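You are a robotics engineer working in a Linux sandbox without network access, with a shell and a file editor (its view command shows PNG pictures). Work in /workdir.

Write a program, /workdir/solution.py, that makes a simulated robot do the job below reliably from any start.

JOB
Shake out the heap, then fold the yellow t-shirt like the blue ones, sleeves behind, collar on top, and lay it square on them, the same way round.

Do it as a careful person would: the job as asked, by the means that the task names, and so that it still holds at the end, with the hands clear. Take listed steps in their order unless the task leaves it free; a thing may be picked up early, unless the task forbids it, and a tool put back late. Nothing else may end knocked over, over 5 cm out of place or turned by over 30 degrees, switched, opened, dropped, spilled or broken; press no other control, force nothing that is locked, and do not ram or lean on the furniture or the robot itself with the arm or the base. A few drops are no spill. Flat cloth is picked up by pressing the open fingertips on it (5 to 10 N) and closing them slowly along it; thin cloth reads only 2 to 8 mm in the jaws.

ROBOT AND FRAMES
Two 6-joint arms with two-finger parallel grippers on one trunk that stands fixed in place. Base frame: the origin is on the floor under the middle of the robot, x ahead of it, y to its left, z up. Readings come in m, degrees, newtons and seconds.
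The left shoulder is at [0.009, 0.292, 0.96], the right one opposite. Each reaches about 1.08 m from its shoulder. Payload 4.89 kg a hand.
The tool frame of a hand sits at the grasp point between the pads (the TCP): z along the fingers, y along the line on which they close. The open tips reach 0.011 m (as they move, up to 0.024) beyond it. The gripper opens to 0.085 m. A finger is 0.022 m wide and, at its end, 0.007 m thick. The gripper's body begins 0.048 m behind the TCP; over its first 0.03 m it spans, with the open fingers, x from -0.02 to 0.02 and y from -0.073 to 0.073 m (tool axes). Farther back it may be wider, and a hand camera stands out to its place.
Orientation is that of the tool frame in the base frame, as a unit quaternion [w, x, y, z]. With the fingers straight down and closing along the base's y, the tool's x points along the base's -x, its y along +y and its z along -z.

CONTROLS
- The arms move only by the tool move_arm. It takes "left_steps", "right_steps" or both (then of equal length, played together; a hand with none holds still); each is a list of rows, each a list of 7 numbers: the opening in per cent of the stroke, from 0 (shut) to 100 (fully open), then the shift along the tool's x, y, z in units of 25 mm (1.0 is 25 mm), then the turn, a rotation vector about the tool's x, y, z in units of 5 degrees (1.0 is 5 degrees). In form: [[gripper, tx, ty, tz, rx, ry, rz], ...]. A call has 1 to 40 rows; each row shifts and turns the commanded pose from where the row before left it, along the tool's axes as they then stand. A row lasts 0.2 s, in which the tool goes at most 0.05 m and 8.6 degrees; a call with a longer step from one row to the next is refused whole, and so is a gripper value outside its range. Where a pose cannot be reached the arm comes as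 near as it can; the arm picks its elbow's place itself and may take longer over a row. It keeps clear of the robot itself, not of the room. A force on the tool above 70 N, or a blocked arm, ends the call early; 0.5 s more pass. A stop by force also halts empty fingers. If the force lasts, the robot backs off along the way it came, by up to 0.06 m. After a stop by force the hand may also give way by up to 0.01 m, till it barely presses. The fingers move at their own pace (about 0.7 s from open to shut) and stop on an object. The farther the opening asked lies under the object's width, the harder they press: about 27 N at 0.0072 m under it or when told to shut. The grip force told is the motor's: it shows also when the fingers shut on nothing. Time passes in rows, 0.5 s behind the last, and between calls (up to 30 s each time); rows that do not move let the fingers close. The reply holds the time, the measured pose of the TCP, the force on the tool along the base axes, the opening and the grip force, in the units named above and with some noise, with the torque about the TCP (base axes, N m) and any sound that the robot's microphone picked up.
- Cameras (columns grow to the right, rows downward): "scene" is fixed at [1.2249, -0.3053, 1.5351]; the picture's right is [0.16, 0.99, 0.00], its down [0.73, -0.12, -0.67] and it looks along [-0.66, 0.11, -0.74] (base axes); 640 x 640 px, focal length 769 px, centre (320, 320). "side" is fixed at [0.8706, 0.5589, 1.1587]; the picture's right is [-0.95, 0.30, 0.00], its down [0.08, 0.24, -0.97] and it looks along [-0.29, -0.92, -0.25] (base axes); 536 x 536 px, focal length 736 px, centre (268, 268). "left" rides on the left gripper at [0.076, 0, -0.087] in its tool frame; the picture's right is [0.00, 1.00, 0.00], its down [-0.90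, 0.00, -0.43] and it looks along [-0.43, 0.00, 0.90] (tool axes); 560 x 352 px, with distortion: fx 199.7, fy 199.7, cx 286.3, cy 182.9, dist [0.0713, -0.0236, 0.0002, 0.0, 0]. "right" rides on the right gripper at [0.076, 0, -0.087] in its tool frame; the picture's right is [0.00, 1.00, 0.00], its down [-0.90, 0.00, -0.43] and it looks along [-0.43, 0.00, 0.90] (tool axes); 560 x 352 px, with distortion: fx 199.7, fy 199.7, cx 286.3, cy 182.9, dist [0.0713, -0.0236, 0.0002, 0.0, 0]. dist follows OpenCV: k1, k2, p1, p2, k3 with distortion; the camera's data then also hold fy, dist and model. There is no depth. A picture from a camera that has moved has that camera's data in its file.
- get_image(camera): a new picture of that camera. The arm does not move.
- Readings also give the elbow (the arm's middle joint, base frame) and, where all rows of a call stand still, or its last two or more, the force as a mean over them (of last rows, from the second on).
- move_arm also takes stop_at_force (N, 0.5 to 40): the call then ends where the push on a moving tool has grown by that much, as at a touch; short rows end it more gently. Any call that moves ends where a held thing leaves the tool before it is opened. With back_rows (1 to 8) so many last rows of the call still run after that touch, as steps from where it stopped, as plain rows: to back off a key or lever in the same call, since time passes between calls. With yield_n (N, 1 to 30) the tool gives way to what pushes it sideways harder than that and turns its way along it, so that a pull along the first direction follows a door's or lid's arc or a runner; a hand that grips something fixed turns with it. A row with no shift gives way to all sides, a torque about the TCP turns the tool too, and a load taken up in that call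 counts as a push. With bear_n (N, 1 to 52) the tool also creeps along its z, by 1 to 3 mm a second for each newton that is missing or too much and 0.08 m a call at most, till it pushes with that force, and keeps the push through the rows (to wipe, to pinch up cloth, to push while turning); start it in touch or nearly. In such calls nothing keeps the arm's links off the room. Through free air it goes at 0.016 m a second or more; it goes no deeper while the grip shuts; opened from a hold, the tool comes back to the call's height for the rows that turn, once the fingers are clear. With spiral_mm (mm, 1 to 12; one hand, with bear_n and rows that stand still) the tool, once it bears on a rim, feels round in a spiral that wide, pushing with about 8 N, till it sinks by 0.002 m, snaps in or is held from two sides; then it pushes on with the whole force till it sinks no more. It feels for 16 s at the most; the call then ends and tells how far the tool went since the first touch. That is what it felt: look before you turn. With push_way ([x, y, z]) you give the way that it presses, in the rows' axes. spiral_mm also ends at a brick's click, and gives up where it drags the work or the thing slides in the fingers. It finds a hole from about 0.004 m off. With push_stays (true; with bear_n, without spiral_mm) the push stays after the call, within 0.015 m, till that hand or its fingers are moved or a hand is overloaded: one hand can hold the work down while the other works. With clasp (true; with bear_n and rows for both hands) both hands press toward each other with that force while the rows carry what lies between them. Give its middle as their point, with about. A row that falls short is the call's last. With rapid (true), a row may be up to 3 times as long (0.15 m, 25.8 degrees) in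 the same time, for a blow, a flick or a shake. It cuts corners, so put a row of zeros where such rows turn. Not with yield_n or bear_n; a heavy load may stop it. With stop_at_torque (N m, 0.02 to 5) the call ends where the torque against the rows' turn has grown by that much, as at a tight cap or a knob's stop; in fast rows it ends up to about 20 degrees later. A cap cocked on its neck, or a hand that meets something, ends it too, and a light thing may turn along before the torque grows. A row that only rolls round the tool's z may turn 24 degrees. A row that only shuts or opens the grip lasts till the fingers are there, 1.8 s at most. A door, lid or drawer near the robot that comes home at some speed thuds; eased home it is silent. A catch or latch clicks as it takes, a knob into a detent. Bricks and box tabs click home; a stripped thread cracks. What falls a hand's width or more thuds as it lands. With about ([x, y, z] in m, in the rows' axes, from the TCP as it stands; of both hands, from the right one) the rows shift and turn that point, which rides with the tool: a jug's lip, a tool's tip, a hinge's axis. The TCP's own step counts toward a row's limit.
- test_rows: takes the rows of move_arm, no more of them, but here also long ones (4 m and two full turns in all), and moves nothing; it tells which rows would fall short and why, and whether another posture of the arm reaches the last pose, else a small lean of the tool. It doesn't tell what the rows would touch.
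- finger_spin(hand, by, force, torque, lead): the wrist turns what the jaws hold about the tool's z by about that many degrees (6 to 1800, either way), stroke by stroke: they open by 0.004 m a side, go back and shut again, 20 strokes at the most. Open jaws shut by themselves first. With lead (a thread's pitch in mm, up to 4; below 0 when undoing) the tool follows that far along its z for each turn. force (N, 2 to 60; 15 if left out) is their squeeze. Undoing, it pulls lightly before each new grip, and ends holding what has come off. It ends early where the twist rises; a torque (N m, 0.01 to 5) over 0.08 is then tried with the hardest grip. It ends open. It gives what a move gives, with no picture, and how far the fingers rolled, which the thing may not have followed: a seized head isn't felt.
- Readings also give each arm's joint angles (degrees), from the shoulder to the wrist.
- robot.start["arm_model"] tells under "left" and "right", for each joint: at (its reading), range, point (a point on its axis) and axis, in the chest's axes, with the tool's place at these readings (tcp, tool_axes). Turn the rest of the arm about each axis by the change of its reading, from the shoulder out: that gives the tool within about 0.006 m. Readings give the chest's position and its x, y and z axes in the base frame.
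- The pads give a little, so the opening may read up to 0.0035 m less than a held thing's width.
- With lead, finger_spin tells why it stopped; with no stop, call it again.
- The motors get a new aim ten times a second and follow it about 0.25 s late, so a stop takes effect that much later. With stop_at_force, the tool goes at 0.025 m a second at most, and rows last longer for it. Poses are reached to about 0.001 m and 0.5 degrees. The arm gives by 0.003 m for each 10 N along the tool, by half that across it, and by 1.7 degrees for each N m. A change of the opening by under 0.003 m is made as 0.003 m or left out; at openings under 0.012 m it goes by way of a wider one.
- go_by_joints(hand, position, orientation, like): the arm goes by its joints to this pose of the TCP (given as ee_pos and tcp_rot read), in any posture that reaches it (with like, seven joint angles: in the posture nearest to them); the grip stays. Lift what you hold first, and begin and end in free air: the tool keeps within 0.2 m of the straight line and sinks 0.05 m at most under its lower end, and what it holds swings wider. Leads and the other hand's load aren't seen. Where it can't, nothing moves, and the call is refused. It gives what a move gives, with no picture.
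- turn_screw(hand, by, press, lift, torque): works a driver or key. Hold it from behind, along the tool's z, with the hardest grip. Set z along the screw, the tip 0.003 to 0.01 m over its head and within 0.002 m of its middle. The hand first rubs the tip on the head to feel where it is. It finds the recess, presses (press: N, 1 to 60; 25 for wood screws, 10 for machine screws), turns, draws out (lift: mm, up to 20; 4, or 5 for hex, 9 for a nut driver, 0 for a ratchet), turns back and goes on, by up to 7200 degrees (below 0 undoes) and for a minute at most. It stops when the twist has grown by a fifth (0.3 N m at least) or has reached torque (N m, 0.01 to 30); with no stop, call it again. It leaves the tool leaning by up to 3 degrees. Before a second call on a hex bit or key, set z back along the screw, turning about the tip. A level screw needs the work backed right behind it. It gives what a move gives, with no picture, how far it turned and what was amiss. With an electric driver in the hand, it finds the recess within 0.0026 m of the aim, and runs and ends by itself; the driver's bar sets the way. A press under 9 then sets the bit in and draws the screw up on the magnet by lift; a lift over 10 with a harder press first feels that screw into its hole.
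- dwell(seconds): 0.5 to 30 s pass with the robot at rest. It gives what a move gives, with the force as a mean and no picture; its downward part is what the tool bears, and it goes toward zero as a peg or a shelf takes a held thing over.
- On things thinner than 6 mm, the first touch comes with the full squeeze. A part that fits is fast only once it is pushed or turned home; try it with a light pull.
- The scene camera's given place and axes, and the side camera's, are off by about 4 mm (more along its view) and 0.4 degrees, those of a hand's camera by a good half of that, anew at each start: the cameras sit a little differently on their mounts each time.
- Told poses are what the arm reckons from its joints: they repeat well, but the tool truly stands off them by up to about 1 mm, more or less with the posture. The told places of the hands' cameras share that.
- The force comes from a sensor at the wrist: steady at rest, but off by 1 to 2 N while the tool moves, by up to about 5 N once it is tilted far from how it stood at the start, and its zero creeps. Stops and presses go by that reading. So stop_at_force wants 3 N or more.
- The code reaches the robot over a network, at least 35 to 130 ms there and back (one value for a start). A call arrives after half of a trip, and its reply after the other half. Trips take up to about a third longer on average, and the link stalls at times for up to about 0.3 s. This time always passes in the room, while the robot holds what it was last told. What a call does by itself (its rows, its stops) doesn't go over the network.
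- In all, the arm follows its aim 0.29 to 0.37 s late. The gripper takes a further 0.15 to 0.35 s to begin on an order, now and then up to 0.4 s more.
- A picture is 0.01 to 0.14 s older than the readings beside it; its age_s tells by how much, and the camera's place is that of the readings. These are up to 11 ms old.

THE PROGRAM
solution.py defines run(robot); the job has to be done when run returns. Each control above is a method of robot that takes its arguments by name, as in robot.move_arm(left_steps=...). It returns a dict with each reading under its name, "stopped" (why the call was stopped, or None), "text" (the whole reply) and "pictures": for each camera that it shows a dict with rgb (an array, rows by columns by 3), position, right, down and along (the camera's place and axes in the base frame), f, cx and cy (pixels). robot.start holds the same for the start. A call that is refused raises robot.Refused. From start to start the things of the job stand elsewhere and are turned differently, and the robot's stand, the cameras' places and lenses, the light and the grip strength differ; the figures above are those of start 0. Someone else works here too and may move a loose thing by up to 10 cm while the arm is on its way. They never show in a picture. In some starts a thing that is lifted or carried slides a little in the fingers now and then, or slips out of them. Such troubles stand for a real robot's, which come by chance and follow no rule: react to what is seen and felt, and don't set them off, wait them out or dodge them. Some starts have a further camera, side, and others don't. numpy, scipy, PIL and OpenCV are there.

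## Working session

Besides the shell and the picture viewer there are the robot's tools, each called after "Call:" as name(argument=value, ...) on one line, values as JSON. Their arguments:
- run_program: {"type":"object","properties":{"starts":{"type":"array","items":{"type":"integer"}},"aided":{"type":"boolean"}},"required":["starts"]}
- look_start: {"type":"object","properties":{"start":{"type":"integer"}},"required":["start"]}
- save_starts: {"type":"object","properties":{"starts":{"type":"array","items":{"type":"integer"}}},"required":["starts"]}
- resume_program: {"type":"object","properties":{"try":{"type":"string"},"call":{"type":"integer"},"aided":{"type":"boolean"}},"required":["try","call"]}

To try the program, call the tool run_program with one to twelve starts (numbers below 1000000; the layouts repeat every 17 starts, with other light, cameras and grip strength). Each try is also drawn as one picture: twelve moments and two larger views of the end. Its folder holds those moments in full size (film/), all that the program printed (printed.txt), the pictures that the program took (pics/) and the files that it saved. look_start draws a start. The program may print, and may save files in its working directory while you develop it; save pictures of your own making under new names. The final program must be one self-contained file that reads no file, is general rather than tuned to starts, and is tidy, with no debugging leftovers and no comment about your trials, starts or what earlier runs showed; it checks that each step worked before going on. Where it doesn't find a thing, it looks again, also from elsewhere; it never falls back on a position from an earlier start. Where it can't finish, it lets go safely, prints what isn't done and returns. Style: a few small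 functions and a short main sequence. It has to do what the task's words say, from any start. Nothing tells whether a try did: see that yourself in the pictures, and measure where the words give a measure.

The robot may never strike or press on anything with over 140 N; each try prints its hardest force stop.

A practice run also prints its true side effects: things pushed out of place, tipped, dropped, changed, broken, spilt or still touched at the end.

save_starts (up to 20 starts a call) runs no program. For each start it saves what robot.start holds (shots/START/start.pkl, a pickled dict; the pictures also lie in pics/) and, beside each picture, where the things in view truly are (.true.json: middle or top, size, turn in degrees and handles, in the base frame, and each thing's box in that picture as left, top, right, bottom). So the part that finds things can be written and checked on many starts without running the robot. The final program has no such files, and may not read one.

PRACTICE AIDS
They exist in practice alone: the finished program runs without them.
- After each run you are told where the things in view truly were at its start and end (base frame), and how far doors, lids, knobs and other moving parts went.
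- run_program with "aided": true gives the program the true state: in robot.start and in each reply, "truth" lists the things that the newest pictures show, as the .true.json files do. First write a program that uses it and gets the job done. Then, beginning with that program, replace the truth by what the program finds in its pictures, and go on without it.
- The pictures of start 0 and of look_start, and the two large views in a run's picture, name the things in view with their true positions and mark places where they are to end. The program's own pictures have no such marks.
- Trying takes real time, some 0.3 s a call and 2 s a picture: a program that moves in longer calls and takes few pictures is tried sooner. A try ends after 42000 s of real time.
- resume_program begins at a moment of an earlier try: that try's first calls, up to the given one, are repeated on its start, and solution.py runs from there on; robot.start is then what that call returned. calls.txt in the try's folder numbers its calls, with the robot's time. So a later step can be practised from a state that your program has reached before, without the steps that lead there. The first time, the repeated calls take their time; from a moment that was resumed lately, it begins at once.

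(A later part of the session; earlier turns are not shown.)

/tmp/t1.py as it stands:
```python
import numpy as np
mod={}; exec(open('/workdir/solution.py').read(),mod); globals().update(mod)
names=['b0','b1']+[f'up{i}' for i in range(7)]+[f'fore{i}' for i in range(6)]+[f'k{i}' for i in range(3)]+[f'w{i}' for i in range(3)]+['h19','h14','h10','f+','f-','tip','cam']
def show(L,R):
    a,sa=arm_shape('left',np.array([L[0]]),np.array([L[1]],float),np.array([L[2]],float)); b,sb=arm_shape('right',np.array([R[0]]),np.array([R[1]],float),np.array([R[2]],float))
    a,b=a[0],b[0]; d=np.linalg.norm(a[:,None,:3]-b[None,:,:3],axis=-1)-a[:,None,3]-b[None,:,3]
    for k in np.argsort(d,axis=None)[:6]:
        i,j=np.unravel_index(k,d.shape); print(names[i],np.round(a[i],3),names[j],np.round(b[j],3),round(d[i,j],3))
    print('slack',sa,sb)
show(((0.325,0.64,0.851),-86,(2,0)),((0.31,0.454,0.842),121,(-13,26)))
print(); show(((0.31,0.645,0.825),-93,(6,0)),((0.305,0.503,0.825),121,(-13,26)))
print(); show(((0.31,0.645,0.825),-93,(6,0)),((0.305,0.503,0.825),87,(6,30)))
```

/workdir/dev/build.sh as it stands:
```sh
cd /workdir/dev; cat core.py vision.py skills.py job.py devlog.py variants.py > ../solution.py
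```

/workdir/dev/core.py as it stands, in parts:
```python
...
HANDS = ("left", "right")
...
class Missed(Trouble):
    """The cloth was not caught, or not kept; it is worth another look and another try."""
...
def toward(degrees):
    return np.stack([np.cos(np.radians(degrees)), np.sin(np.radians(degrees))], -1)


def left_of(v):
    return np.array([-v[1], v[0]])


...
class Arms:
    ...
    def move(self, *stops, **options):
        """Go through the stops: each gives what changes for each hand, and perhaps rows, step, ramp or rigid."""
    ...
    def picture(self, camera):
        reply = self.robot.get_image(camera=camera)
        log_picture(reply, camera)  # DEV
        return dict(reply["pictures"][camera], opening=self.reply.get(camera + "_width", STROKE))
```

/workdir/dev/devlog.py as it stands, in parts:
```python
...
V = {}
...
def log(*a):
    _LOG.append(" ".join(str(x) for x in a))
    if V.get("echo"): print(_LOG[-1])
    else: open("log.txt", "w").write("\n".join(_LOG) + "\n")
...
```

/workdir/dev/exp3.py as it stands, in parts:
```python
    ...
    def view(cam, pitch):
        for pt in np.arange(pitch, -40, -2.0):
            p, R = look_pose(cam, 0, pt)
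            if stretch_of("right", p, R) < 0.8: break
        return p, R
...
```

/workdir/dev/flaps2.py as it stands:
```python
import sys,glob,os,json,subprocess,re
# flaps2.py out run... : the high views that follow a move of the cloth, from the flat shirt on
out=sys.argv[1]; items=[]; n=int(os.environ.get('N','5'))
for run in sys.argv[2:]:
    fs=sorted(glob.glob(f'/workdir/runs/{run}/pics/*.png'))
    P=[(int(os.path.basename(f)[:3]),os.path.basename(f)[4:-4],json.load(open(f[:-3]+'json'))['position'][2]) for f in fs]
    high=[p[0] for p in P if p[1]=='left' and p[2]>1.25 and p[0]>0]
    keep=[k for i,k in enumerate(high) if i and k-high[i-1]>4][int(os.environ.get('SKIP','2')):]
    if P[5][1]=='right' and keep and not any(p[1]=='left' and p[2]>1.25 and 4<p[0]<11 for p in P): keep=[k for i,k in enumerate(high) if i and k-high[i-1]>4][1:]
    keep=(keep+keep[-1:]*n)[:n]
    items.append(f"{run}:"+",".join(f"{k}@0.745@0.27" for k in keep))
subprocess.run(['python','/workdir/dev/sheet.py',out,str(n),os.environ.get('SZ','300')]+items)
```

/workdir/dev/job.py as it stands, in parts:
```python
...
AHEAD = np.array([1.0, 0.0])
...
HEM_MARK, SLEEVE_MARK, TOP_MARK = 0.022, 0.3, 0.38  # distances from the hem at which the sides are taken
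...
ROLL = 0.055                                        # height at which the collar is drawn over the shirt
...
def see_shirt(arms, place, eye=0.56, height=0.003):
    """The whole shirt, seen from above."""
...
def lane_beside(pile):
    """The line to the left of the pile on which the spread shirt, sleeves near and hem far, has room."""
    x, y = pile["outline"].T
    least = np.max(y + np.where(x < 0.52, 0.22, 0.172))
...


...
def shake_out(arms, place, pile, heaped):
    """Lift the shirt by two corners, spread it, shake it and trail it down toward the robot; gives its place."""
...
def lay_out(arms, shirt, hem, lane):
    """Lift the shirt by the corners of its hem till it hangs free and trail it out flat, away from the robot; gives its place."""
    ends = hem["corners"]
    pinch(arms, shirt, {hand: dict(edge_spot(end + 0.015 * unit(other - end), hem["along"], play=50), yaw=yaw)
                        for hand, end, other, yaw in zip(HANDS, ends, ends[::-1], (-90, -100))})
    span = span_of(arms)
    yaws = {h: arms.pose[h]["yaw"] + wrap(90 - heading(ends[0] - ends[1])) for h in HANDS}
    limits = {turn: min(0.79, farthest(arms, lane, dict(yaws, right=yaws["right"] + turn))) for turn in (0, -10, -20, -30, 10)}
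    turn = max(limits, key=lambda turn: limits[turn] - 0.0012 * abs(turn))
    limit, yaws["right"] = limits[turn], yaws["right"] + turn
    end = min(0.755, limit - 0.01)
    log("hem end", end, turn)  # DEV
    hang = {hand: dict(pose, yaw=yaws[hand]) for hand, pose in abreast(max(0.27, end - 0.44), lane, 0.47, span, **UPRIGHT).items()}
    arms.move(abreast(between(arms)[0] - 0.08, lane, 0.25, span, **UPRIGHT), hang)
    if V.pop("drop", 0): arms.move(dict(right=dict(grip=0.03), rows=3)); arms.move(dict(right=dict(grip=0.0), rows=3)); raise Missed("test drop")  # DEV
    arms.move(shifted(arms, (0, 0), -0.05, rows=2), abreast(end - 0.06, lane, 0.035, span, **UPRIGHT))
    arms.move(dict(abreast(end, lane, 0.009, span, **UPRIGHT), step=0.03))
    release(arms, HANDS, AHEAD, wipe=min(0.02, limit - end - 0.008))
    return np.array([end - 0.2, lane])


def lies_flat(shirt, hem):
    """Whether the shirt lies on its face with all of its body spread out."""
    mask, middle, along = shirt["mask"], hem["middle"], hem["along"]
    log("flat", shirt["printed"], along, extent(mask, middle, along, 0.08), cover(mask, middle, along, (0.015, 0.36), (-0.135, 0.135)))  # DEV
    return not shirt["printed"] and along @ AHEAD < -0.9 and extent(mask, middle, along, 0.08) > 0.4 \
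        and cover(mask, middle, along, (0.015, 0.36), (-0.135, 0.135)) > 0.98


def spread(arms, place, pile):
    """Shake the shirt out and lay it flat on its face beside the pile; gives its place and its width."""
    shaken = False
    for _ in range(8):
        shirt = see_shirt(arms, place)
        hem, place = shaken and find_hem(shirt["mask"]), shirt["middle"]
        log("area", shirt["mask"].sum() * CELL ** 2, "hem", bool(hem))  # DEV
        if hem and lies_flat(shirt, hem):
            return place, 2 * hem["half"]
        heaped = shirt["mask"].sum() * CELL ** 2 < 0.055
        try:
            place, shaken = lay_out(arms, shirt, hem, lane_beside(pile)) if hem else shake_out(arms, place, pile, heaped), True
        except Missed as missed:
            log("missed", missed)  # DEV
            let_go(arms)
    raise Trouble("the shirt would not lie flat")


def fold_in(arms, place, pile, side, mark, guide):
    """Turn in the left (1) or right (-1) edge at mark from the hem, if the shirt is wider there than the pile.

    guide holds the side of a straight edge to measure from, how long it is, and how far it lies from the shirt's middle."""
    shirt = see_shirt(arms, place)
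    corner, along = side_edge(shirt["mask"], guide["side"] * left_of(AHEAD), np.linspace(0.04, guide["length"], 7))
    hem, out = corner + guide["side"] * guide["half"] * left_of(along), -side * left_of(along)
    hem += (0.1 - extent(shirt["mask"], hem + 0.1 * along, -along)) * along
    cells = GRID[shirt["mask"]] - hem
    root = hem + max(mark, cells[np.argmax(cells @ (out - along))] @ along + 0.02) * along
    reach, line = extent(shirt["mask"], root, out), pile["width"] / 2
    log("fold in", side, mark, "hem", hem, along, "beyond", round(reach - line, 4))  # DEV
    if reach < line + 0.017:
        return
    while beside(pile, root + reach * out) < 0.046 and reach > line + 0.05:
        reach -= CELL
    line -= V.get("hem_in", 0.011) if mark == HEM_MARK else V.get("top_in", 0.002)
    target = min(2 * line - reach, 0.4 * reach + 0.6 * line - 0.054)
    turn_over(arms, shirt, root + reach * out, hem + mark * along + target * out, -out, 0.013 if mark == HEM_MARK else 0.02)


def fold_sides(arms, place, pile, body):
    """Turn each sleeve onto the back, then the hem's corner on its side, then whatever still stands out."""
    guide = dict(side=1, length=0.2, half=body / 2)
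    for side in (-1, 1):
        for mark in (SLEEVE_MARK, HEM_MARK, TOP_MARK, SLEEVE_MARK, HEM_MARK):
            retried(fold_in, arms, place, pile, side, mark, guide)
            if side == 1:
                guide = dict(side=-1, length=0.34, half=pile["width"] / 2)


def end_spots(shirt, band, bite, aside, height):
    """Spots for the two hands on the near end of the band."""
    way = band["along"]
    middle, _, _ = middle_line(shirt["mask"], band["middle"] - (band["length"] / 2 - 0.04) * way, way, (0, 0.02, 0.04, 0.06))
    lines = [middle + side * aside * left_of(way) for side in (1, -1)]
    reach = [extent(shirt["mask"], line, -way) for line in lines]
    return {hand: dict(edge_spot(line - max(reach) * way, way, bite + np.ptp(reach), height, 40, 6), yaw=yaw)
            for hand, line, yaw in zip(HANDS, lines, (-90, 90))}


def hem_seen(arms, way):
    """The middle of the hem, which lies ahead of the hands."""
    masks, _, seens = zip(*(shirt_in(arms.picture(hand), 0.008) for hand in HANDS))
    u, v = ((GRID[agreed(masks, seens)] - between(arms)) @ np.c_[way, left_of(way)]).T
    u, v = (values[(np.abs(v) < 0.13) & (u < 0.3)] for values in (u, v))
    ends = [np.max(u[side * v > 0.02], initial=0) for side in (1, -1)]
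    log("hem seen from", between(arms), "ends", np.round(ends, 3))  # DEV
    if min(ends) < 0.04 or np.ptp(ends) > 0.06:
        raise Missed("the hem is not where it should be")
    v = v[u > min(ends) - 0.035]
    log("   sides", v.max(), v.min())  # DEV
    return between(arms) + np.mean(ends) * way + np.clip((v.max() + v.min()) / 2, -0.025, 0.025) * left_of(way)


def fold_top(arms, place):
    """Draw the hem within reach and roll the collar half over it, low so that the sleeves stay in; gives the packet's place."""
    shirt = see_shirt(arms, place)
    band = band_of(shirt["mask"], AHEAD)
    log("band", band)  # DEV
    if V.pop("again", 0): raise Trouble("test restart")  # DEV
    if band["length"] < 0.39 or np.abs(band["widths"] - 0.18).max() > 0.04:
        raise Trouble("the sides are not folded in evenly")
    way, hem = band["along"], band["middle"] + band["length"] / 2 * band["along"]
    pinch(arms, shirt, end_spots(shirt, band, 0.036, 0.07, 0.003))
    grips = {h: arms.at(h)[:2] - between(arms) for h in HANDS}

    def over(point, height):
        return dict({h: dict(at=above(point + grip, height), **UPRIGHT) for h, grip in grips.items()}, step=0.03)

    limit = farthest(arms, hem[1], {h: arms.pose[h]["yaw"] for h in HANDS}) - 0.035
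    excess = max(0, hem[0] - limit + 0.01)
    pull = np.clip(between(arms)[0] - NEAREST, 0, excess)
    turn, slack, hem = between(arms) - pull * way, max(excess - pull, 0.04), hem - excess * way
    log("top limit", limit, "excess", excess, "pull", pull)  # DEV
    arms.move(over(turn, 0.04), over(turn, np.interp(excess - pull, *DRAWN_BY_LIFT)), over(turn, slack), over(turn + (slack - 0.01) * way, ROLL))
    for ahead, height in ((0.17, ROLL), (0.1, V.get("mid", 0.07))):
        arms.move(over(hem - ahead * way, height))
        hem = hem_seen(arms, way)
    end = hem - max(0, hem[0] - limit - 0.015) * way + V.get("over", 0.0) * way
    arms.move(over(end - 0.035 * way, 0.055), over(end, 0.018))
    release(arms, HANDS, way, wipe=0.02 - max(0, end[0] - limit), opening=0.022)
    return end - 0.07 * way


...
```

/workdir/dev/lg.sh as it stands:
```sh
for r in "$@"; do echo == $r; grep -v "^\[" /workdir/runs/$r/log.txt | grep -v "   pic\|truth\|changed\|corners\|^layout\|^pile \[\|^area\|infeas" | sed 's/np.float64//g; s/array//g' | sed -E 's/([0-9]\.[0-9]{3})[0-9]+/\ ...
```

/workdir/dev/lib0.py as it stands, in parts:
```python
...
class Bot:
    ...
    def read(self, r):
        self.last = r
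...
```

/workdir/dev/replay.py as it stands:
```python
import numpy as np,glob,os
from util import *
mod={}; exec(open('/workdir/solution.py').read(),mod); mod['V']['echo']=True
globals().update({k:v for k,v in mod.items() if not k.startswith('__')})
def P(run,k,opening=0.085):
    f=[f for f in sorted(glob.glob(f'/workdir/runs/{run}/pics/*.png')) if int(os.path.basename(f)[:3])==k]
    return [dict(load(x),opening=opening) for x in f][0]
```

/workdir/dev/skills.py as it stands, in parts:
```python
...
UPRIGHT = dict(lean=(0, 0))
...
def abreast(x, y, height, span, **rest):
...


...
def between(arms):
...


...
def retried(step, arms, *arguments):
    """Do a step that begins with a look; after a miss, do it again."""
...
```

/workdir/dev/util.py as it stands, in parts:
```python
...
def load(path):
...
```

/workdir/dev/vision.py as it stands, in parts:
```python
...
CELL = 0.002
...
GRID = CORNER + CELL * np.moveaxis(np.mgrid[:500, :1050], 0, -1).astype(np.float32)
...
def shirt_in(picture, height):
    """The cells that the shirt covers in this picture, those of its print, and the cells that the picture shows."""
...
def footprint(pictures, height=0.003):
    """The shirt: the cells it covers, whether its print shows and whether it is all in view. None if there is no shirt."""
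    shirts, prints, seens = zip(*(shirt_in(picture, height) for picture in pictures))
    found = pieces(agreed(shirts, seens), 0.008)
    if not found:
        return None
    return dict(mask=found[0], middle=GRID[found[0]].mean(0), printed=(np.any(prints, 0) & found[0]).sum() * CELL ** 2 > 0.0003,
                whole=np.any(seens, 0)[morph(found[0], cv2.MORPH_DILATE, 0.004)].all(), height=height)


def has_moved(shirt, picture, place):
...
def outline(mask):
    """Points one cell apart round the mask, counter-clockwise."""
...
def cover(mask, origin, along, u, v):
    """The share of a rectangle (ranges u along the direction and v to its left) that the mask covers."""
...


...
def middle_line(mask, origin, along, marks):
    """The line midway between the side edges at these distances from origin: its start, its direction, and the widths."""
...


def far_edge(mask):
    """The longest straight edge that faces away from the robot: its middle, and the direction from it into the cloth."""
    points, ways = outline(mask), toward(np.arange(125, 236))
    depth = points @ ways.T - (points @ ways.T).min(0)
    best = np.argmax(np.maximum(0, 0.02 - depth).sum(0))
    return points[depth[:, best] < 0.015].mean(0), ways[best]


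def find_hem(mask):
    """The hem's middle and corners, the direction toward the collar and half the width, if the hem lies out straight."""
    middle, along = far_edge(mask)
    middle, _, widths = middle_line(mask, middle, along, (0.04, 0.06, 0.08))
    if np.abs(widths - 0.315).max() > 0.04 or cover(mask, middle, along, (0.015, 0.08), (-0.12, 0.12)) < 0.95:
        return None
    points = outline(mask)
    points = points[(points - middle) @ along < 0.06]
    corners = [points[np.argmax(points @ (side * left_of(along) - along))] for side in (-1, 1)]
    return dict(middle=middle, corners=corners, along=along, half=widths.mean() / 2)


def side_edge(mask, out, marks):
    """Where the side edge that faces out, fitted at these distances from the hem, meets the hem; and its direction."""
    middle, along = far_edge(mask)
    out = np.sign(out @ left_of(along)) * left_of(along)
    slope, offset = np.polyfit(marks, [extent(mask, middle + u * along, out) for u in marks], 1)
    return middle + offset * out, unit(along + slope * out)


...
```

View /tmp/r1.png

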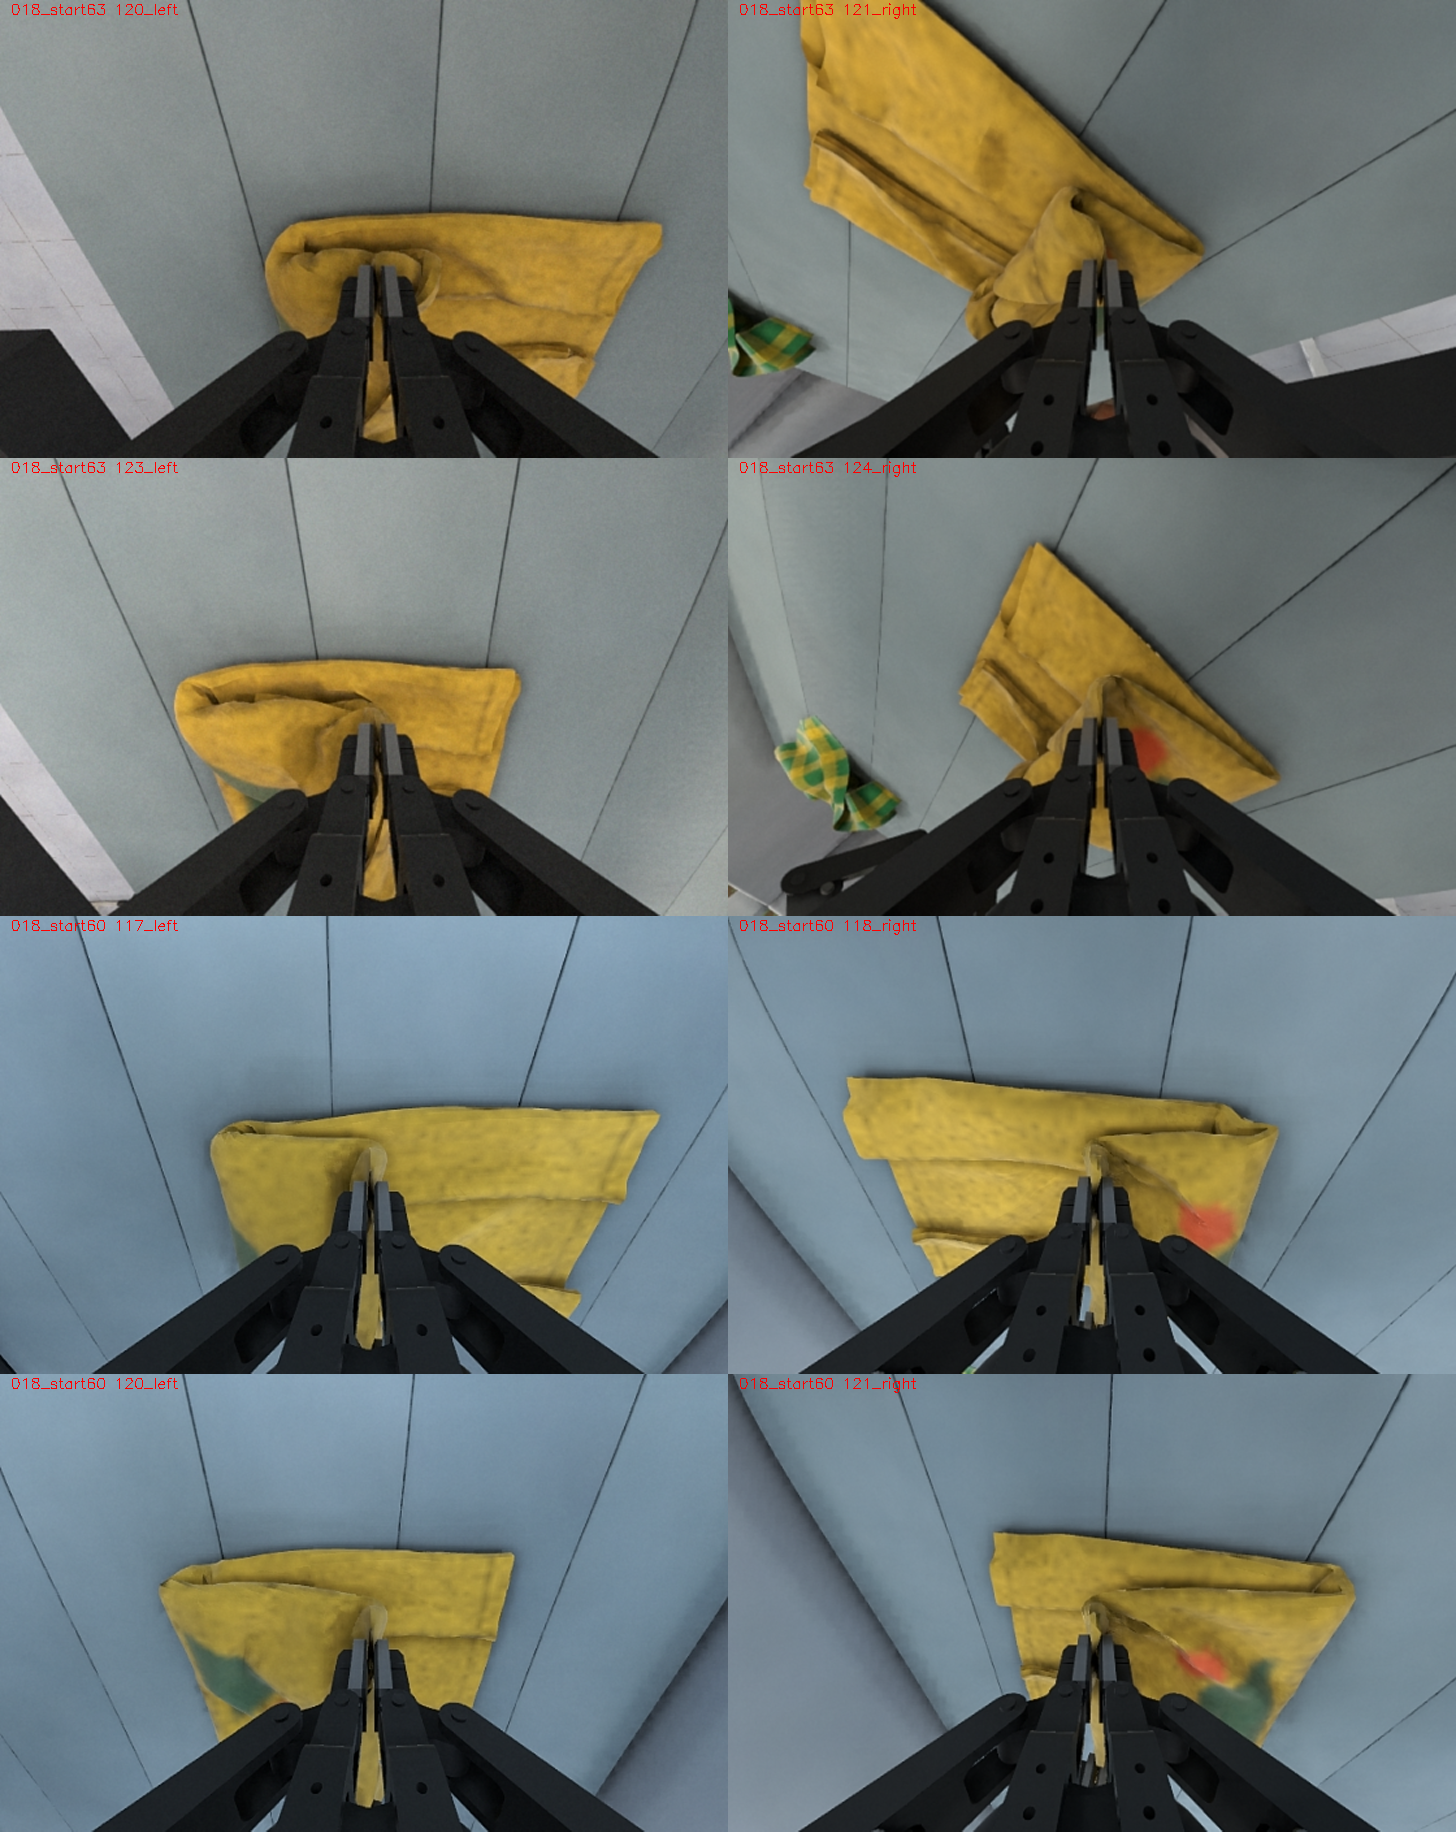

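```bash
cd /workdir/dev; for r in ../runs/017_start* ../runs/018_start*; do n=$(basename $r); echo -n "$n L$(( ${n:9} % 17 )) "; bash lg.sh $n | grep "^-1/" | head -1; echo; done | grep -v "^$"; N=5 SZ=300 python flaps2.py /tmp/f1.png 018_start67 018_start60 018_start63 018_start51
```

```text
017_start34 L0 
017_start35 L1 -1/0.3:0.128 -1/0.018:0.036 -1/0.38:-0.003 -1/0.3:0.001 -1/0.018:0.009 1/0.3:0.112 1/0.018:0.071 1/0.38:-0.005 1/0.3:0.000 1/0.018:0.007 
017_start36 L2 -1/0.3:0.148 -1/0.018:0.061 -1/0.38:-0.001 -1/0.3:0.002 -1/0.018:0.007 1/0.3:0.124 1/0.018:0.068 1/0.38:0.006 1/0.3:0.007 1/0.018:0.014 
017_start38 L4 -1/0.3:0.120 -1/0.018:0.048 -1/0.38:0.011 -1/0.3:0.011 -1/0.018:0.015 1/0.3:0.120 1/0.018:0.066 1/0.38:0.013 1/0.3:0.010 1/0.018:0.010 
017_start39 L5 -1/0.3:0.127 -1/0.018:0.058 -1/0.38:-0.012 -1/0.3:-0.002 -1/0.018:0.012 1/0.3:0.131 1/0.018:0.069 1/0.38:0.000 1/0.3:0.000 1/0.018:0.005 
017_start41 L7 -1/0.3:0.123 -1/0.018:0.041 -1/0.38:0.001 -1/0.3:0.004 -1/0.018:-0.001 1/0.3:0.113 1/0.018:0.073 1/0.38:0.007 1/0.3:0.006 1/0.018:0.000 
017_start43 L9 -1/0.3:0.116 -1/0.018:0.065 -1/0.38:0.007 -1/0.3:0.006 -1/0.018:-0.006 1/0.3:0.122 1/0.018:0.057 1/0.38:0.011 1/0.3:0.011 1/0.018:0.006 
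017_start44 L10 -1/0.3:0.124 -1/0.018:0.045 -1/0.38:0.001 -1/0.3:0.004 -1/0.018:-0.003 1/0.3:0.115 1/0.018:0.073 1/0.38:0.011 1/0.3:0.009 1/0.018:0.009 
017_start46 L12 
017_start47 L13 -1/0.3:0.148 -1/0.018:0.060 -1/0.38:-0.004 -1/0.3:-0.000 -1/0.018:0.005 1/0.3:0.142 1/0.018:0.064 1/0.38:0.014 1/0.3:0.015 1/0.018:0.008 
017_start49 L15 -1/0.3:0.129 -1/0.018:0.049 -1/0.38:0.006 -1/0.3:0.011 -1/0.018:0.010 1/0.3:0.122 1/0.018:0.072 1/0.38:0.009 1/0.3:0.006 1/0.018:0.012 
017_start50 L16 
018_start37 L3 
018_start40 L6 -1/0.3:0.130 -1/0.022:0.039 -1/0.38:0.002 -1/0.3:0.006 -1/0.022:-0.017 1/0.3:0.114 1/0.022:0.053 1/0.38:0.015 1/0.3:0.007 1/0.022:0.007 
018_start42 L8 -1/0.3:0.136 -1/0.022:0.064 -1/0.38:-0.010 -1/0.3:-0.005 -1/0.022:-0.004 1/0.3:0.115 1/0.022:0.053 1/0.38:0.001 1/0.3:0.002 1/0.022:0.001 
018_start45 L11 -1/0.3:0.111 -1/0.022:0.071 -1/0.38:-0.004 -1/0.3:-0.002 -1/0.022:-0.006 1/0.3:0.115 1/0.022:0.054 1/0.38:-0.012 1/0.3:-0.008 1/0.022:0.005 
018_start48 L14 -1/0.3:0.132 -1/0.022:0.032 -1/0.38:0.000 -1/0.3:0.002 -1/0.022:-0.015 1/0.3:0.134 1/0.022:0.042 1/0.38:-0.001 1/0.3:-0.003 1/0.022:-0.001 
018_start51 L0 -1/0.3:0.100 -1/0.022:0.047 -1/0.38:-0.001 -1/0.3:-0.002 -1/0.022:-0.007 1/0.3:0.118 1/0.022:0.052 1/0.38:-0.004 1/0.3:-0.003 1/0.022:0.002 
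018_start52 L1 -1/0.3:0.119 -1/0.022:0.065 -1/0.38:-0.007 -1/0.3:-0.004 -1/0.022:0.001 1/0.3:0.116 1/0.022:0.028 1/0.38:-0.008 1/0.3:-0.012 1/0.022:0.002 
018_start56 L5 -1/0.3:0.127 -1/0.022:0.056 -1/0.38:-0.008 -1/0.3:-0.002 -1/0.022:-0.014 1/0.3:0.107 1/0.022:0.073 1/0.38:-0.007 1/0.3:-0.010 1/0.022:-0.006 
018_start60 L9 -1/0.3:0.120 -1/0.022:0.032 -1/0.38:-0.001 -1/0.3:0.001 -1/0.022:-0.021 1/0.3:0.119 1/0.022:0.050 1/0.38:0.001 1/0.3:-0.000 1/0.022:-0.002 
018_start63 L12 -1/0.3:0.125 -1/0.022:0.058 -1/0.38:-0.001 -1/0.3:-0.002 -1/0.022:0.004 1/0.3:0.111 1/0.022:0.064 1/0.38:-0.006 1/0.3:-0.002 1/0.022:0.008 
018_start64 L13 -1/0.3:0.125 -1/0.022:0.060 -1/0.38:-0.007 -1/0.3:-0.005 -1/0.022:-0.002 1/0.3:0.116 1/0.022:0.063 1/0.38:0.013 1/0.3:0.001 1/0.022:0.001 
018_start67 L16 -1/0.3:0.130 -1/0.022:0.042 -1/0.38:0.011 -1/0.3:0.012 -1/0.022:-0.003 1/0.3:0.119 1/0.022:0.026 1/0.38:0.019 1/0.3:0.018 1/0.022:0.025 
```

View /tmp/f1.png

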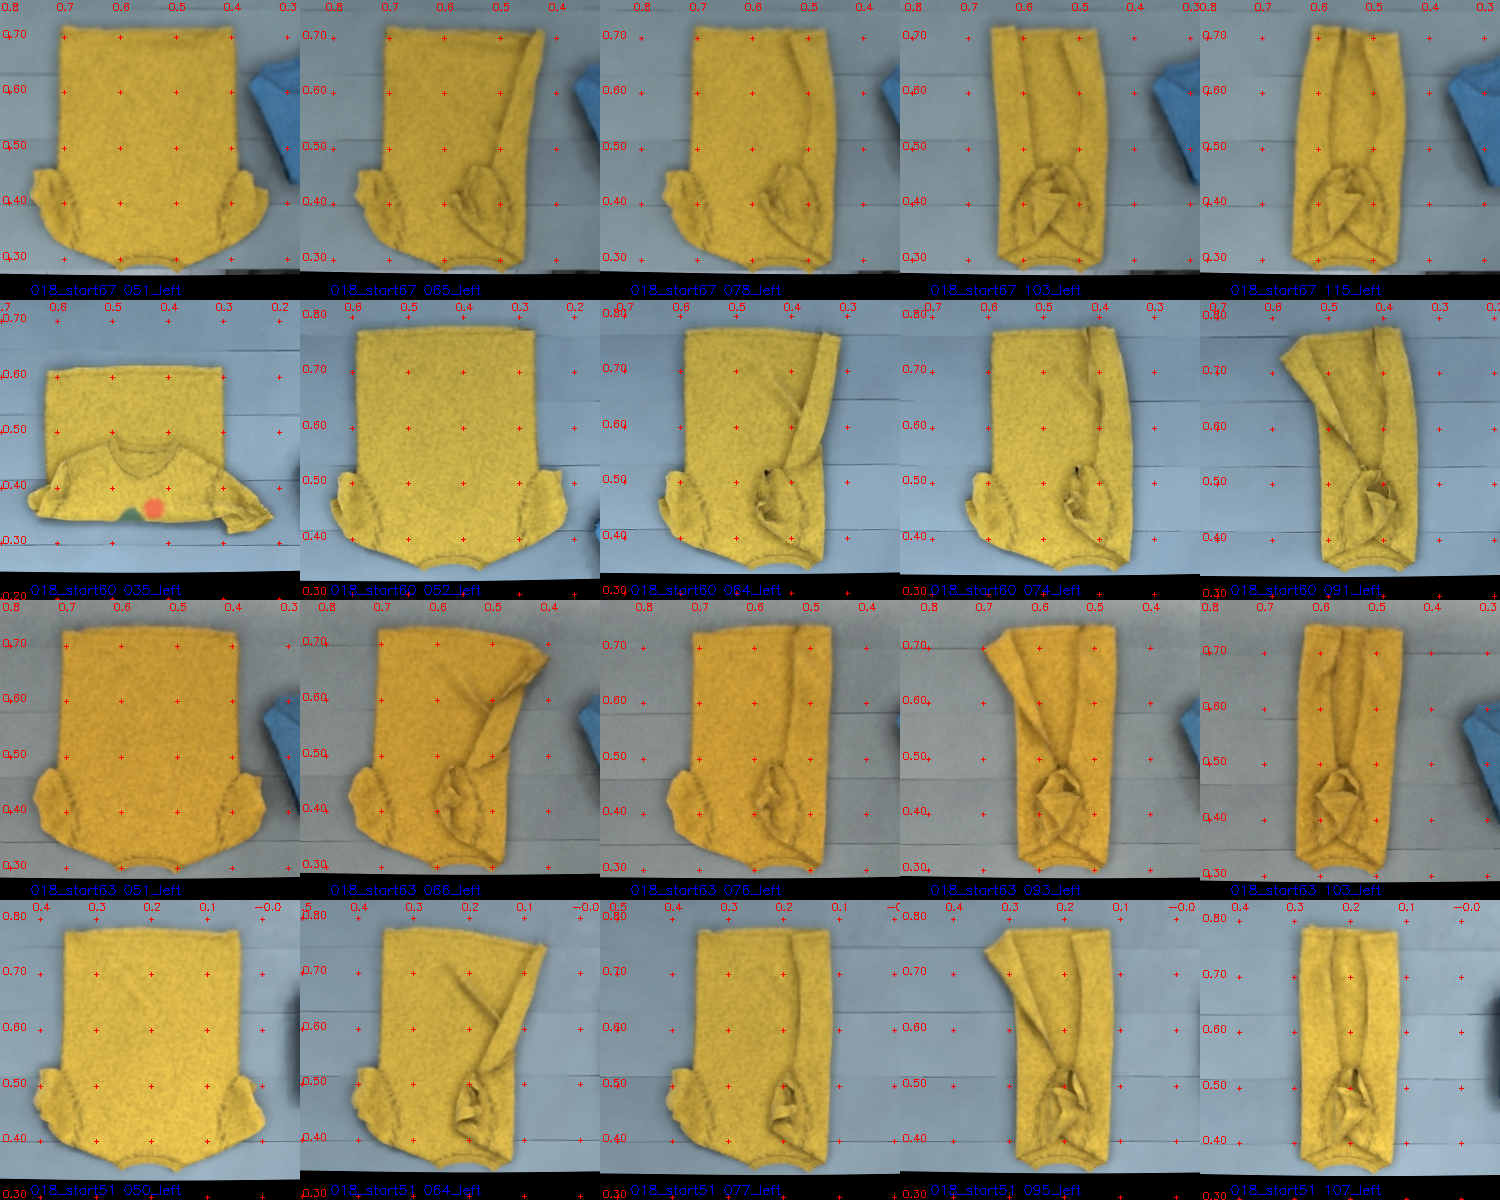

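```bash
cd /workdir/dev; python - <<'E'
import glob,os,json,subprocess
items=[]
for run in ('018_start37','018_start40'):
    fs=sorted(glob.glob(f'/workdir/runs/{run}/pics/*.png'))
    P=[(int(os.path.basename(f)[:3]),os.path.basename(f)[4:-4],json.load(open(f[:-3]+'json'))['position'][2]) for f in fs]
    high=[p[0] for p in P if p[2]>1.25 and p[0]>25]
    keep=[k for i,k in enumerate(high) if i==0 or k-high[i-1]>4]
    print(run,keep)
    if run.endswith('40'): keep=keep[5:]
    items.append(f"{run}:"+",".join(f"{k}@0.745@0.3" for k in keep[:15]))
subprocess.run(['python','sheet.py','/tmp/s1.png','6','250']+items)
E
bash lg.sh 018_start37 018_start40 | cut -c1-120 | head -90
```

```text
018_start37 [34, 52, 76, 94, 110, 125, 140, 156, 176, 190, 205, 227, 245, 264, 278, 297, 317, 335, 353, 371, 389, 406, 420]
018_start40 [32, 49, 65, 77, 103, 114, 149, 170, 188, 203, 218, 232, 247, 261]
== 018_start37
wall 0.87
flat True [-1. 0.] 0.287 0.780
hem end 0.755 0
missed test drop
flat True [-0.921 -0.391] 0.337 0.740
hem end 0.755 0
flat True [-0.999 0.052] 0.457 0.980
hem end 0.755 0
flat True [-0.999 0.052] 0.449 0.983
hem end 0.755 0
flat True [-1. 0.] 0.440 0.983
hem end 0.755 0
trouble the shirt would not lie flat
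flat True [-0.951 0.309] 0.327 0.729
hem end 0.755 0
flat True [-1. -0.017] 0.417 0.989
hem end 0.755 0
flat True [-0.995 0.105] 0.328 0.891
hem end 0.755 0
trouble the shirt would not lie flat
flat True [-0.999 -0.052] 0.338 0.834
hem end 0.755 0
flat True [-1. 0.] 0.400 0.962
hem end 0.755 0
trouble the shirt would not lie flat
== 018_start40
wall 0.922
flat True [-1. 0.] 0.286 0.776
hem end 0.755 0
flat False [-1. 0.] 0.442 1.0
-1/0.3:0.130 -1/0.022:0.039 -1/0.38:0.002 -1/0.3:0.006 -1/0.022:-0.017 1/0.3:0.114 1/0.022:0.053 1/0.38:0.015 1/0.3:0.00
band {'middle': ([0.57 , 0.433]), 'along': ([0.998, 0.056]), 'length': (0.437), 'width': (0.187), 'widths': ([0.184, 0.1
trouble test restart
trouble an arm fell short of its goal
flat False [-0.602 -0.799] 0.289 0.506
hem end 0.755 10
flat False [-0.999 -0.035] 0.305 0.561
hem end 0.755 0
flat False [-0.999 -0.052] 0.291 0.543
hem end 0.755 0
flat False [-0.998 -0.07 ] 0.287 0.528
hem end 0.755 0
flat False [-0.999 -0.035] 0.295 0.540
hem end 0.755 0
trouble the shirt would not lie flat
```

View /tmp/s1.png

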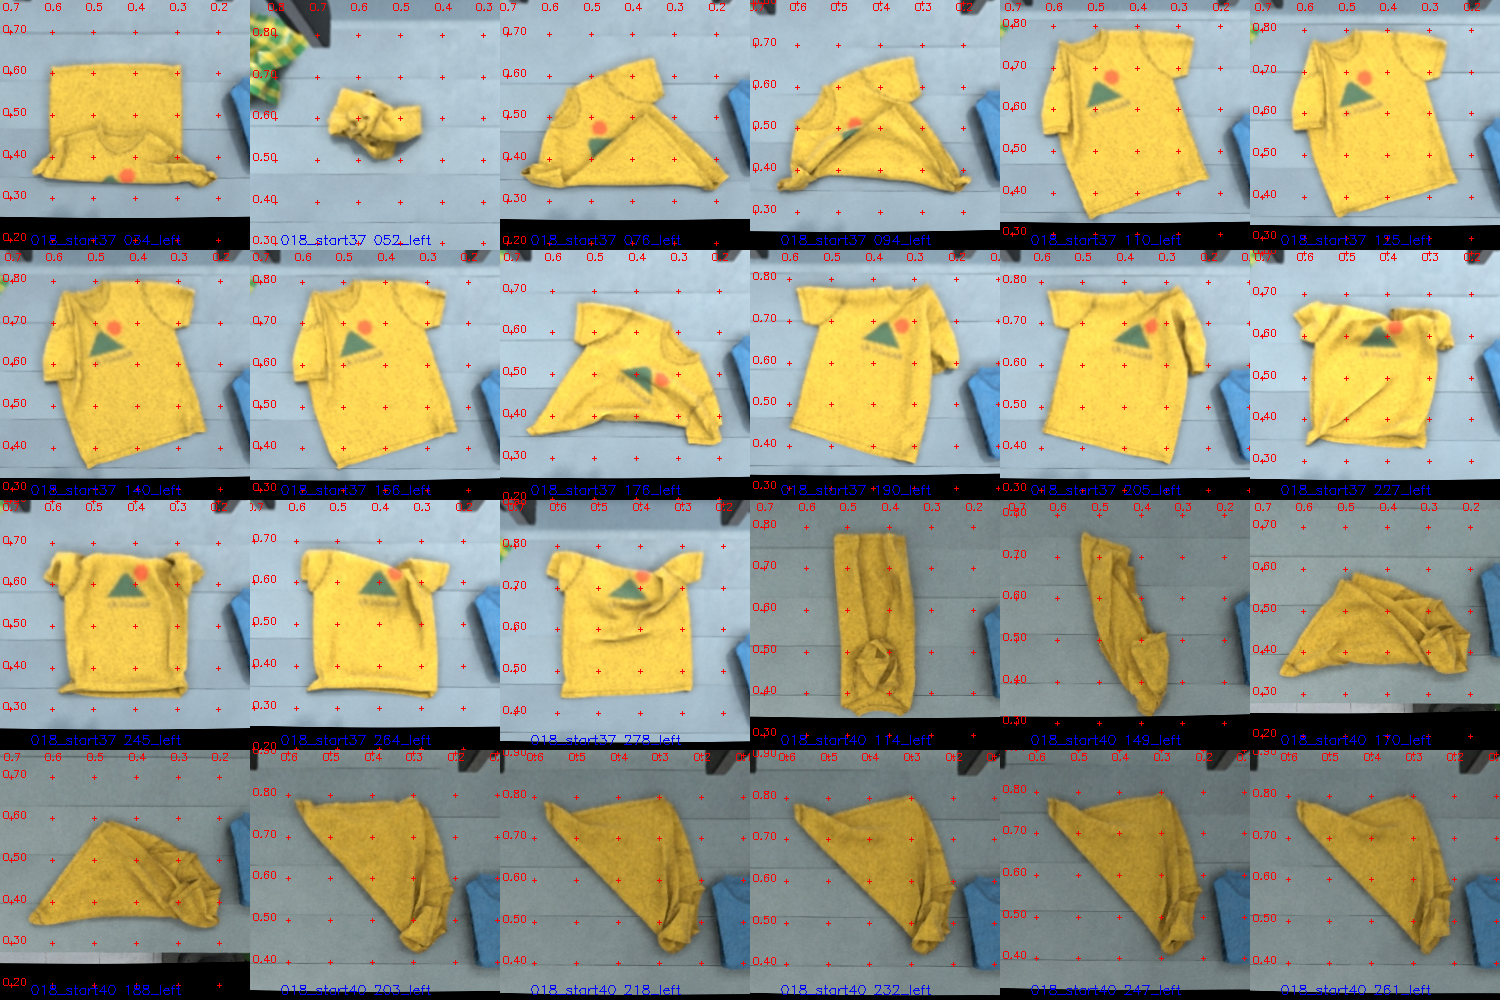

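```bash
cd /workdir/dev; cp job.py old_job6.py; cp vision.py old_vision6.py; cp skills.py old_skills6.py; python - <<'E'
import re
def sub(path, a, b):
    s=open(path).read(); assert s.count(a)==1,(path,a,s.count(a)); open(path,'w').write(s.replace(a,b))
# vision: near hem
sub('vision.py','''    """The shirt: the cells it covers, whether its print shows and whether it is all in view. None if there is no shirt."""''',
 '''    """The shirt: the cells it covers, its print's place if that shows, and whether it is all in view. None if there is no shirt."""''')
sub('vision.py','''    return dict(mask=found[0], middle=GRID[found[0]].mean(0), printed=(np.any(prints, 0) & found[0]).sum() * CELL ** 2 > 0.0003,
''','''    red = GRID[np.any(prints, 0) & found[0]]
    return dict(mask=found[0], middle=GRID[found[0]].mean(0), prints=[red.mean(0)] if len(red) * CELL ** 2 > 0.0003 else [],
''')
sub('vision.py','''def far_edge(mask):
    """The longest straight edge that faces away from the robot: its middle, and the direction from it into the cloth."""
    points, ways = outline(mask), toward(np.arange(125, 236))
''','''def straight_edge(mask, facing=0):
    """The longest straight edge that faces roughly in this direction: its middle, and the direction from it into the cloth."""
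    points, ways = outline(mask), -toward(facing + np.arange(-55, 56))
''')
s=open('vision.py').read()
a=s.index('def find_hem(mask):'); b=s.index('def side_edge(')
s=s[:a]+'''def find_hem(shirt):
    """The hem's middle, left and right corner, the direction toward the collar and half the width, if the hem lies out straight."""
    mask, points = shirt["mask"], outline(shirt["mask"])
    for facing in (0, 180) if shirt["prints"] else (0,):
        middle, along = straight_edge(mask, facing)
        middle, _, widths = middle_line(mask, middle, along, (0.04, 0.06, 0.08))
        if np.abs(widths - 0.315).max() < 0.04 and cover(mask, middle, along, (0.015, 0.08), (-0.12, 0.12)) > 0.95 \\
                and all((place - middle) @ along > 0.19 for place in shirt["prints"]):
            points = points[(points - middle) @ along < 0.06]
            corners = [points[np.argmax(points @ (side * left_of(along) - along))] for side in (-1, 1)]
            return dict(middle=middle, corners=sorted(corners, key=lambda corner: -corner[1]), along=along, half=widths.mean() / 2)
    return None


'''+s[b:]
s=s.replace('    middle, along = far_edge(mask)\n','    middle, along = straight_edge(mask)\n').replace('    return None\n\n\n\ndef bluest','    return None\n\n\ndef bluest')
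open('vision.py','w').write(s)
# job
s=open('job.py').read()
s=s.replace('shirt["printed"]','shirt["prints"]')
open('job.py','w').write(s)
sub('job.py','abreast(between(arms)[0] - 0.08, lane, 0.25, span, **UPRIGHT), hang)','abreast(max(0.4, between(arms)[0] - 0.08), lane, 0.25, span, **UPRIGHT), hang)')
sub('job.py','''    shaken = False
    for _ in range(8):
        shirt = see_shirt(arms, place)
        hem, place = shaken and find_hem(shirt["mask"]), shirt["middle"]
''','''    lay_outs_left = 0
    for _ in range(8):
        shirt = see_shirt(arms, place)
        hem, place = find_hem(shirt), shirt["middle"]
''')
sub('job.py','''        heaped = shirt["mask"].sum() * CELL ** 2 < 0.055
        try:
            place, shaken = lay_out(arms, shirt, hem, lane_beside(pile)) if hem else shake_out(arms, place, pile, heaped), True
''','''        try:
            if hem and lay_outs_left:
                place, lay_outs_left = lay_out(arms, shirt, hem, lane_beside(pile)), lay_outs_left - 1
            else:
                place, lay_outs_left = shake_out(arms, place, pile, heaped=shirt["mask"].sum() * CELL ** 2 < 0.055), 2
''')
sub('job.py','if reach < line + 0.017:','if reach < line + 0.02:')
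sub('job.py','V.get("hem_in", 0.011) if mark == HEM_MARK else V.get("top_in", 0.002)','V.get("hem_in", 0.012) if mark == HEM_MARK else V.get("top_in", 0.003)')
s=open('job.py').read()
a=s.index('    guide = dict(side=1, length=0.2, half=body / 2)'); b=s.index('def end_spots(')
s=s[:a]+'''    for side, guide in ((-1, dict(length=0.2, half=body / 2)), (1, dict(length=0.34, half=pile["width"] / 2 - 0.003))):
        for mark in (SLEEVE_MARK, HEM_MARK, TOP_MARK, SLEEVE_MARK, HEM_MARK):
            retried(fold_in, arms, place, pile, side, mark, guide)


'''+s[b:]
a=s.index('def hem_seen('); b=s.index('def fold_top(')
s=s[:a]+'''def hem_seen(arms, way):
    """The middle of the hem, which lies ahead of the hands; each hand's camera finds the corner on its own side."""
    corners = []
    for hand, side in zip(HANDS, (1, -1)):
        cells = GRID[shirt_in(arms.picture(hand), 0.005)[0]] - between(arms)
        u, v = cells @ way, side * cells @ left_of(way)
        near = (u > -0.03) & (u < 0.3) & (v > 0.04) & (v < 0.14)
        if near.sum() * CELL ** 2 < 0.0003:
            raise Missed("the hem is not where it should be")
        u, v = u[near], v[near]
        edge = v[u > u[v > v.max() - 0.035].max() - 0.04].max()
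        corners.append(u[v > edge - 0.025].max() * way + side * edge * left_of(way))
    log("hem seen from", between(arms), "corners", np.array(corners) @ np.c_[way, left_of(way)], "middle", between(arms) + np.mean(corners, 0))  # DEV
    if abs((corners[0] - corners[1]) @ way) > 0.06:
        raise Missed("the hem is not where it should be")
    return between(arms) + np.mean(corners, 0)


'''+s[b:]
open('job.py','w').write(s)
sub('job.py','''    guide holds the side of a straight edge to measure from, how long it is, and how far it lies from the shirt's middle."""''',
'''    It is measured from the opposite edge: guide holds how far that runs straight, and how far it lies from the middle."""''')
sub('job.py','''    corner, along = side_edge(shirt["mask"], guide["side"] * left_of(AHEAD), np.linspace(0.04, guide["length"], 7))
    hem, out = corner + guide["side"] * guide["half"] * left_of(along), -side * left_of(along)
''','''    corner, along = side_edge(shirt["mask"], -side * left_of(AHEAD), np.linspace(0.04, guide["length"], 7))
    out = -side * left_of(along)
    hem = corner + guide["half"] * out
''')
sub('job.py','''    for ahead, height in ((0.17, ROLL), (0.1, V.get("mid", 0.07))):
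''','''    for ahead, height in ((0.17, ROLL), (0.1, V.get("mid", 0.07)), (0.03, ROLL)):
''')
sub('job.py','''    arms.move(over(end - 0.035 * way, 0.055), over(end, 0.018))
''','''    arms.move(over(end - 0.01 * way, 0.04), over(end, 0.018))
    for h in HANDS: arms.picture(h)  # DEV
''')
E
bash build.sh; cat > /tmp/t.py <<'E'
from replay import *
import json,re
for run,ks in (('018_start37',[34,52,76,94,110,125,176,190,205,227,245,264,278,297,317,335,353,371,389,406]),('018_start40',[32,49,149,170,188,203])):
    for k in ks:
        s=footprint([P(run,k)]); h=find_hem(s)
        print(run,k,s['prints'],h and (h['middle'].round(3),h['along'].round(2),np.round(h['corners'],3).tolist()))
# normal flow: distance of print from hem
for d in sorted(glob.glob('/workdir/runs/01[478]_start*')):
    run=os.path.basename(d); fs=sorted(glob.glob(d+'/pics/*.png'))
    Q=[(int(os.path.basename(f)[:3]),os.path.basename(f)[4:-4],json.load(open(f[:-3]+'json'))['position'][2]) for f in fs]
    high=[p[0] for p in Q if p[2]>1.25 and 25<p[0]<45]
    if not high: continue
    s=footprint([P(run,high[0])]); m,a=straight_edge(s['mask'])
    print(run,high[0],[round(float((p-m)@a),3) for p in s['prints']],bool(find_hem(s)))
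E
PYTHONPATH=/workdir/dev python /tmp/t.py
```

```text
Traceback (most recent call last):
  File "/tmp/t.py", line 1, in <module>
    from replay import *
  File "/workdir/dev/replay.py", line 2, in <module>
    from util import *
  File "/workdir/dev/util.py", line 1, in <module>
    import numpy as np, cv2, json, pickle
ModuleNotFoundError: No module named 'cv2'
```

```bash
cd /workdir/dev; echo $PYTHONPATH; cp /tmp/t.py t1.py; python t1.py
```

```text
018_start37 34 [array([0.354453  , 0.41970946])] (array([0.622, 0.448]), array([-1., -0.]), [[0.616, 0.6], [0.619, 0.293]])
018_start37 52 [] None
018_start37 76 [array([0.47574881, 0.48053145])] None
018_start37 94 [array([0.51461159, 0.4628265 ])] None
018_start37 110 [array([0.67834597, 0.46148114])] (array([0.388, 0.372]), array([0.95, 0.33]), [[0.338, 0.513], [0.435, 0.229]])
018_start37 125 [array([0.68667048, 0.4560796 ])] (array([0.393, 0.379]), array([0.96, 0.28]), [[0.353, 0.522], [0.437, 0.234]])
018_start37 176 [array([0.48531212, 0.33956693])] None
018_start37 190 [array([0.68965448, 0.32964403])] (array([0.397, 0.448]), array([ 0.95, -0.31]), [[0.446, 0.599], [0.361, 0.299]])
018_start37 205 [array([0.69451688, 0.33519106])] (array([0.401, 0.443]), array([ 0.97, -0.24]), [[0.44, 0.595], [0.365, 0.291]])
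018_start37 227 [array([0.6204286 , 0.38218101])] (array([0.34, 0.45]), array([ 1.  , -0.03]), [[0.34, 0.595], [0.334, 0.312]])
018_start37 245 [array([0.62896697, 0.38624799])] (array([0.332, 0.418]), array([ 1., -0.]), [[0.341, 0.583], [0.341, 0.281]])
018_start37 264 [array([0.62109491, 0.36268618])] (array([0.338, 0.406]), array([ 1.  , -0.05]), [[0.343, 0.573], [0.329, 0.271]])
018_start37 278 [array([0.7274789 , 0.39571836])] (array([0.444, 0.43 ]), array([1.  , 0.05]), [[0.439, 0.59], [0.456, 0.278]])
018_start37 297 [array([0.62901821, 0.37760005])] (array([0.343, 0.417]), array([1.  , 0.03]), [[0.335, 0.566], [0.346, 0.268]])
018_start37 317 [array([0.62025553, 0.37280182])] (array([0.348, 0.438]), array([ 1.  , -0.03]), [[0.348, 0.593], [0.339, 0.298]])
018_start37 335 [array([0.60295921, 0.36678576])] None
018_start37 353 [array([0.58368423, 0.34414359])] (array([0.341, 0.422]), array([ 1., -0.]), [[0.341, 0.576], [0.35, 0.272]])
018_start37 371 [array([0.57189598, 0.32850872])] (array([0.341, 0.434]), array([ 1., -0.]), [[0.347, 0.581], [0.349, 0.268]])
018_start37 389 [array([0.55692108, 0.3212018 ])] (array([0.336, 0.439]), array([ 1., -0.]), [[0.346, 0.585], [0.343, 0.277]])
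018_start37 406 [array([0.54505175, 0.31554315])] None
018_start40 32 [array([0.35556205, 0.42713874])] (array([0.617, 0.451]), array([-1., -0.]), [[0.61, 0.611], [0.613, 0.295]])
018_start40 49 [] (array([0.788, 0.433]), array([-1., -0.]), [[0.782, 0.588], [0.78, 0.272]])
018_start40 149 [] None
018_start40 170 [] None
018_start40 188 [] (array([0.47 , 0.578]), array([-0.6, -0.8]), [[0.356, 0.658], [0.596, 0.462]])
018_start40 203 [] (array([0.787, 0.434]), array([-1.  , -0.03]), [[0.788, 0.585], [0.784, 0.282]])
014_start17 31 [0.246] True
014_start18 31 [0.258] True
014_start21 31 [0.26] True
014_start22 32 [0.254] True
014_start24 31 [0.256] True
014_start26 33 [0.25] True
014_start29 31 [0.255] True
014_start33 31 [0.261] True
017_start35 31 [0.26] True
017_start36 31 [0.255] True
017_start38 31 [0.263] True
017_start39 31 [0.255] True
017_start41 33 [0.252] True
017_start43 33 [0.254] True
017_start44 31 [0.257] True
017_start46 31 [0.258] True
017_start47 30 [0.257] True
017_start49 31 [0.256] True
017_start50 31 [0.264] True
018_start37 34 [0.268] True
018_start40 32 [0.262] True
018_start42 34 [0.253] True
018_start45 32 [0.254] True
018_start48 33 [0.258] True
018_start51 33 [0.252] True
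018_start52 33 [0.257] True
018_start56 33 [0.255] True
018_start60 35 [0.255] True
018_start63 34 [0.259] True
018_start64 33 [0.263] True
018_start67 34 [0.261] True
```

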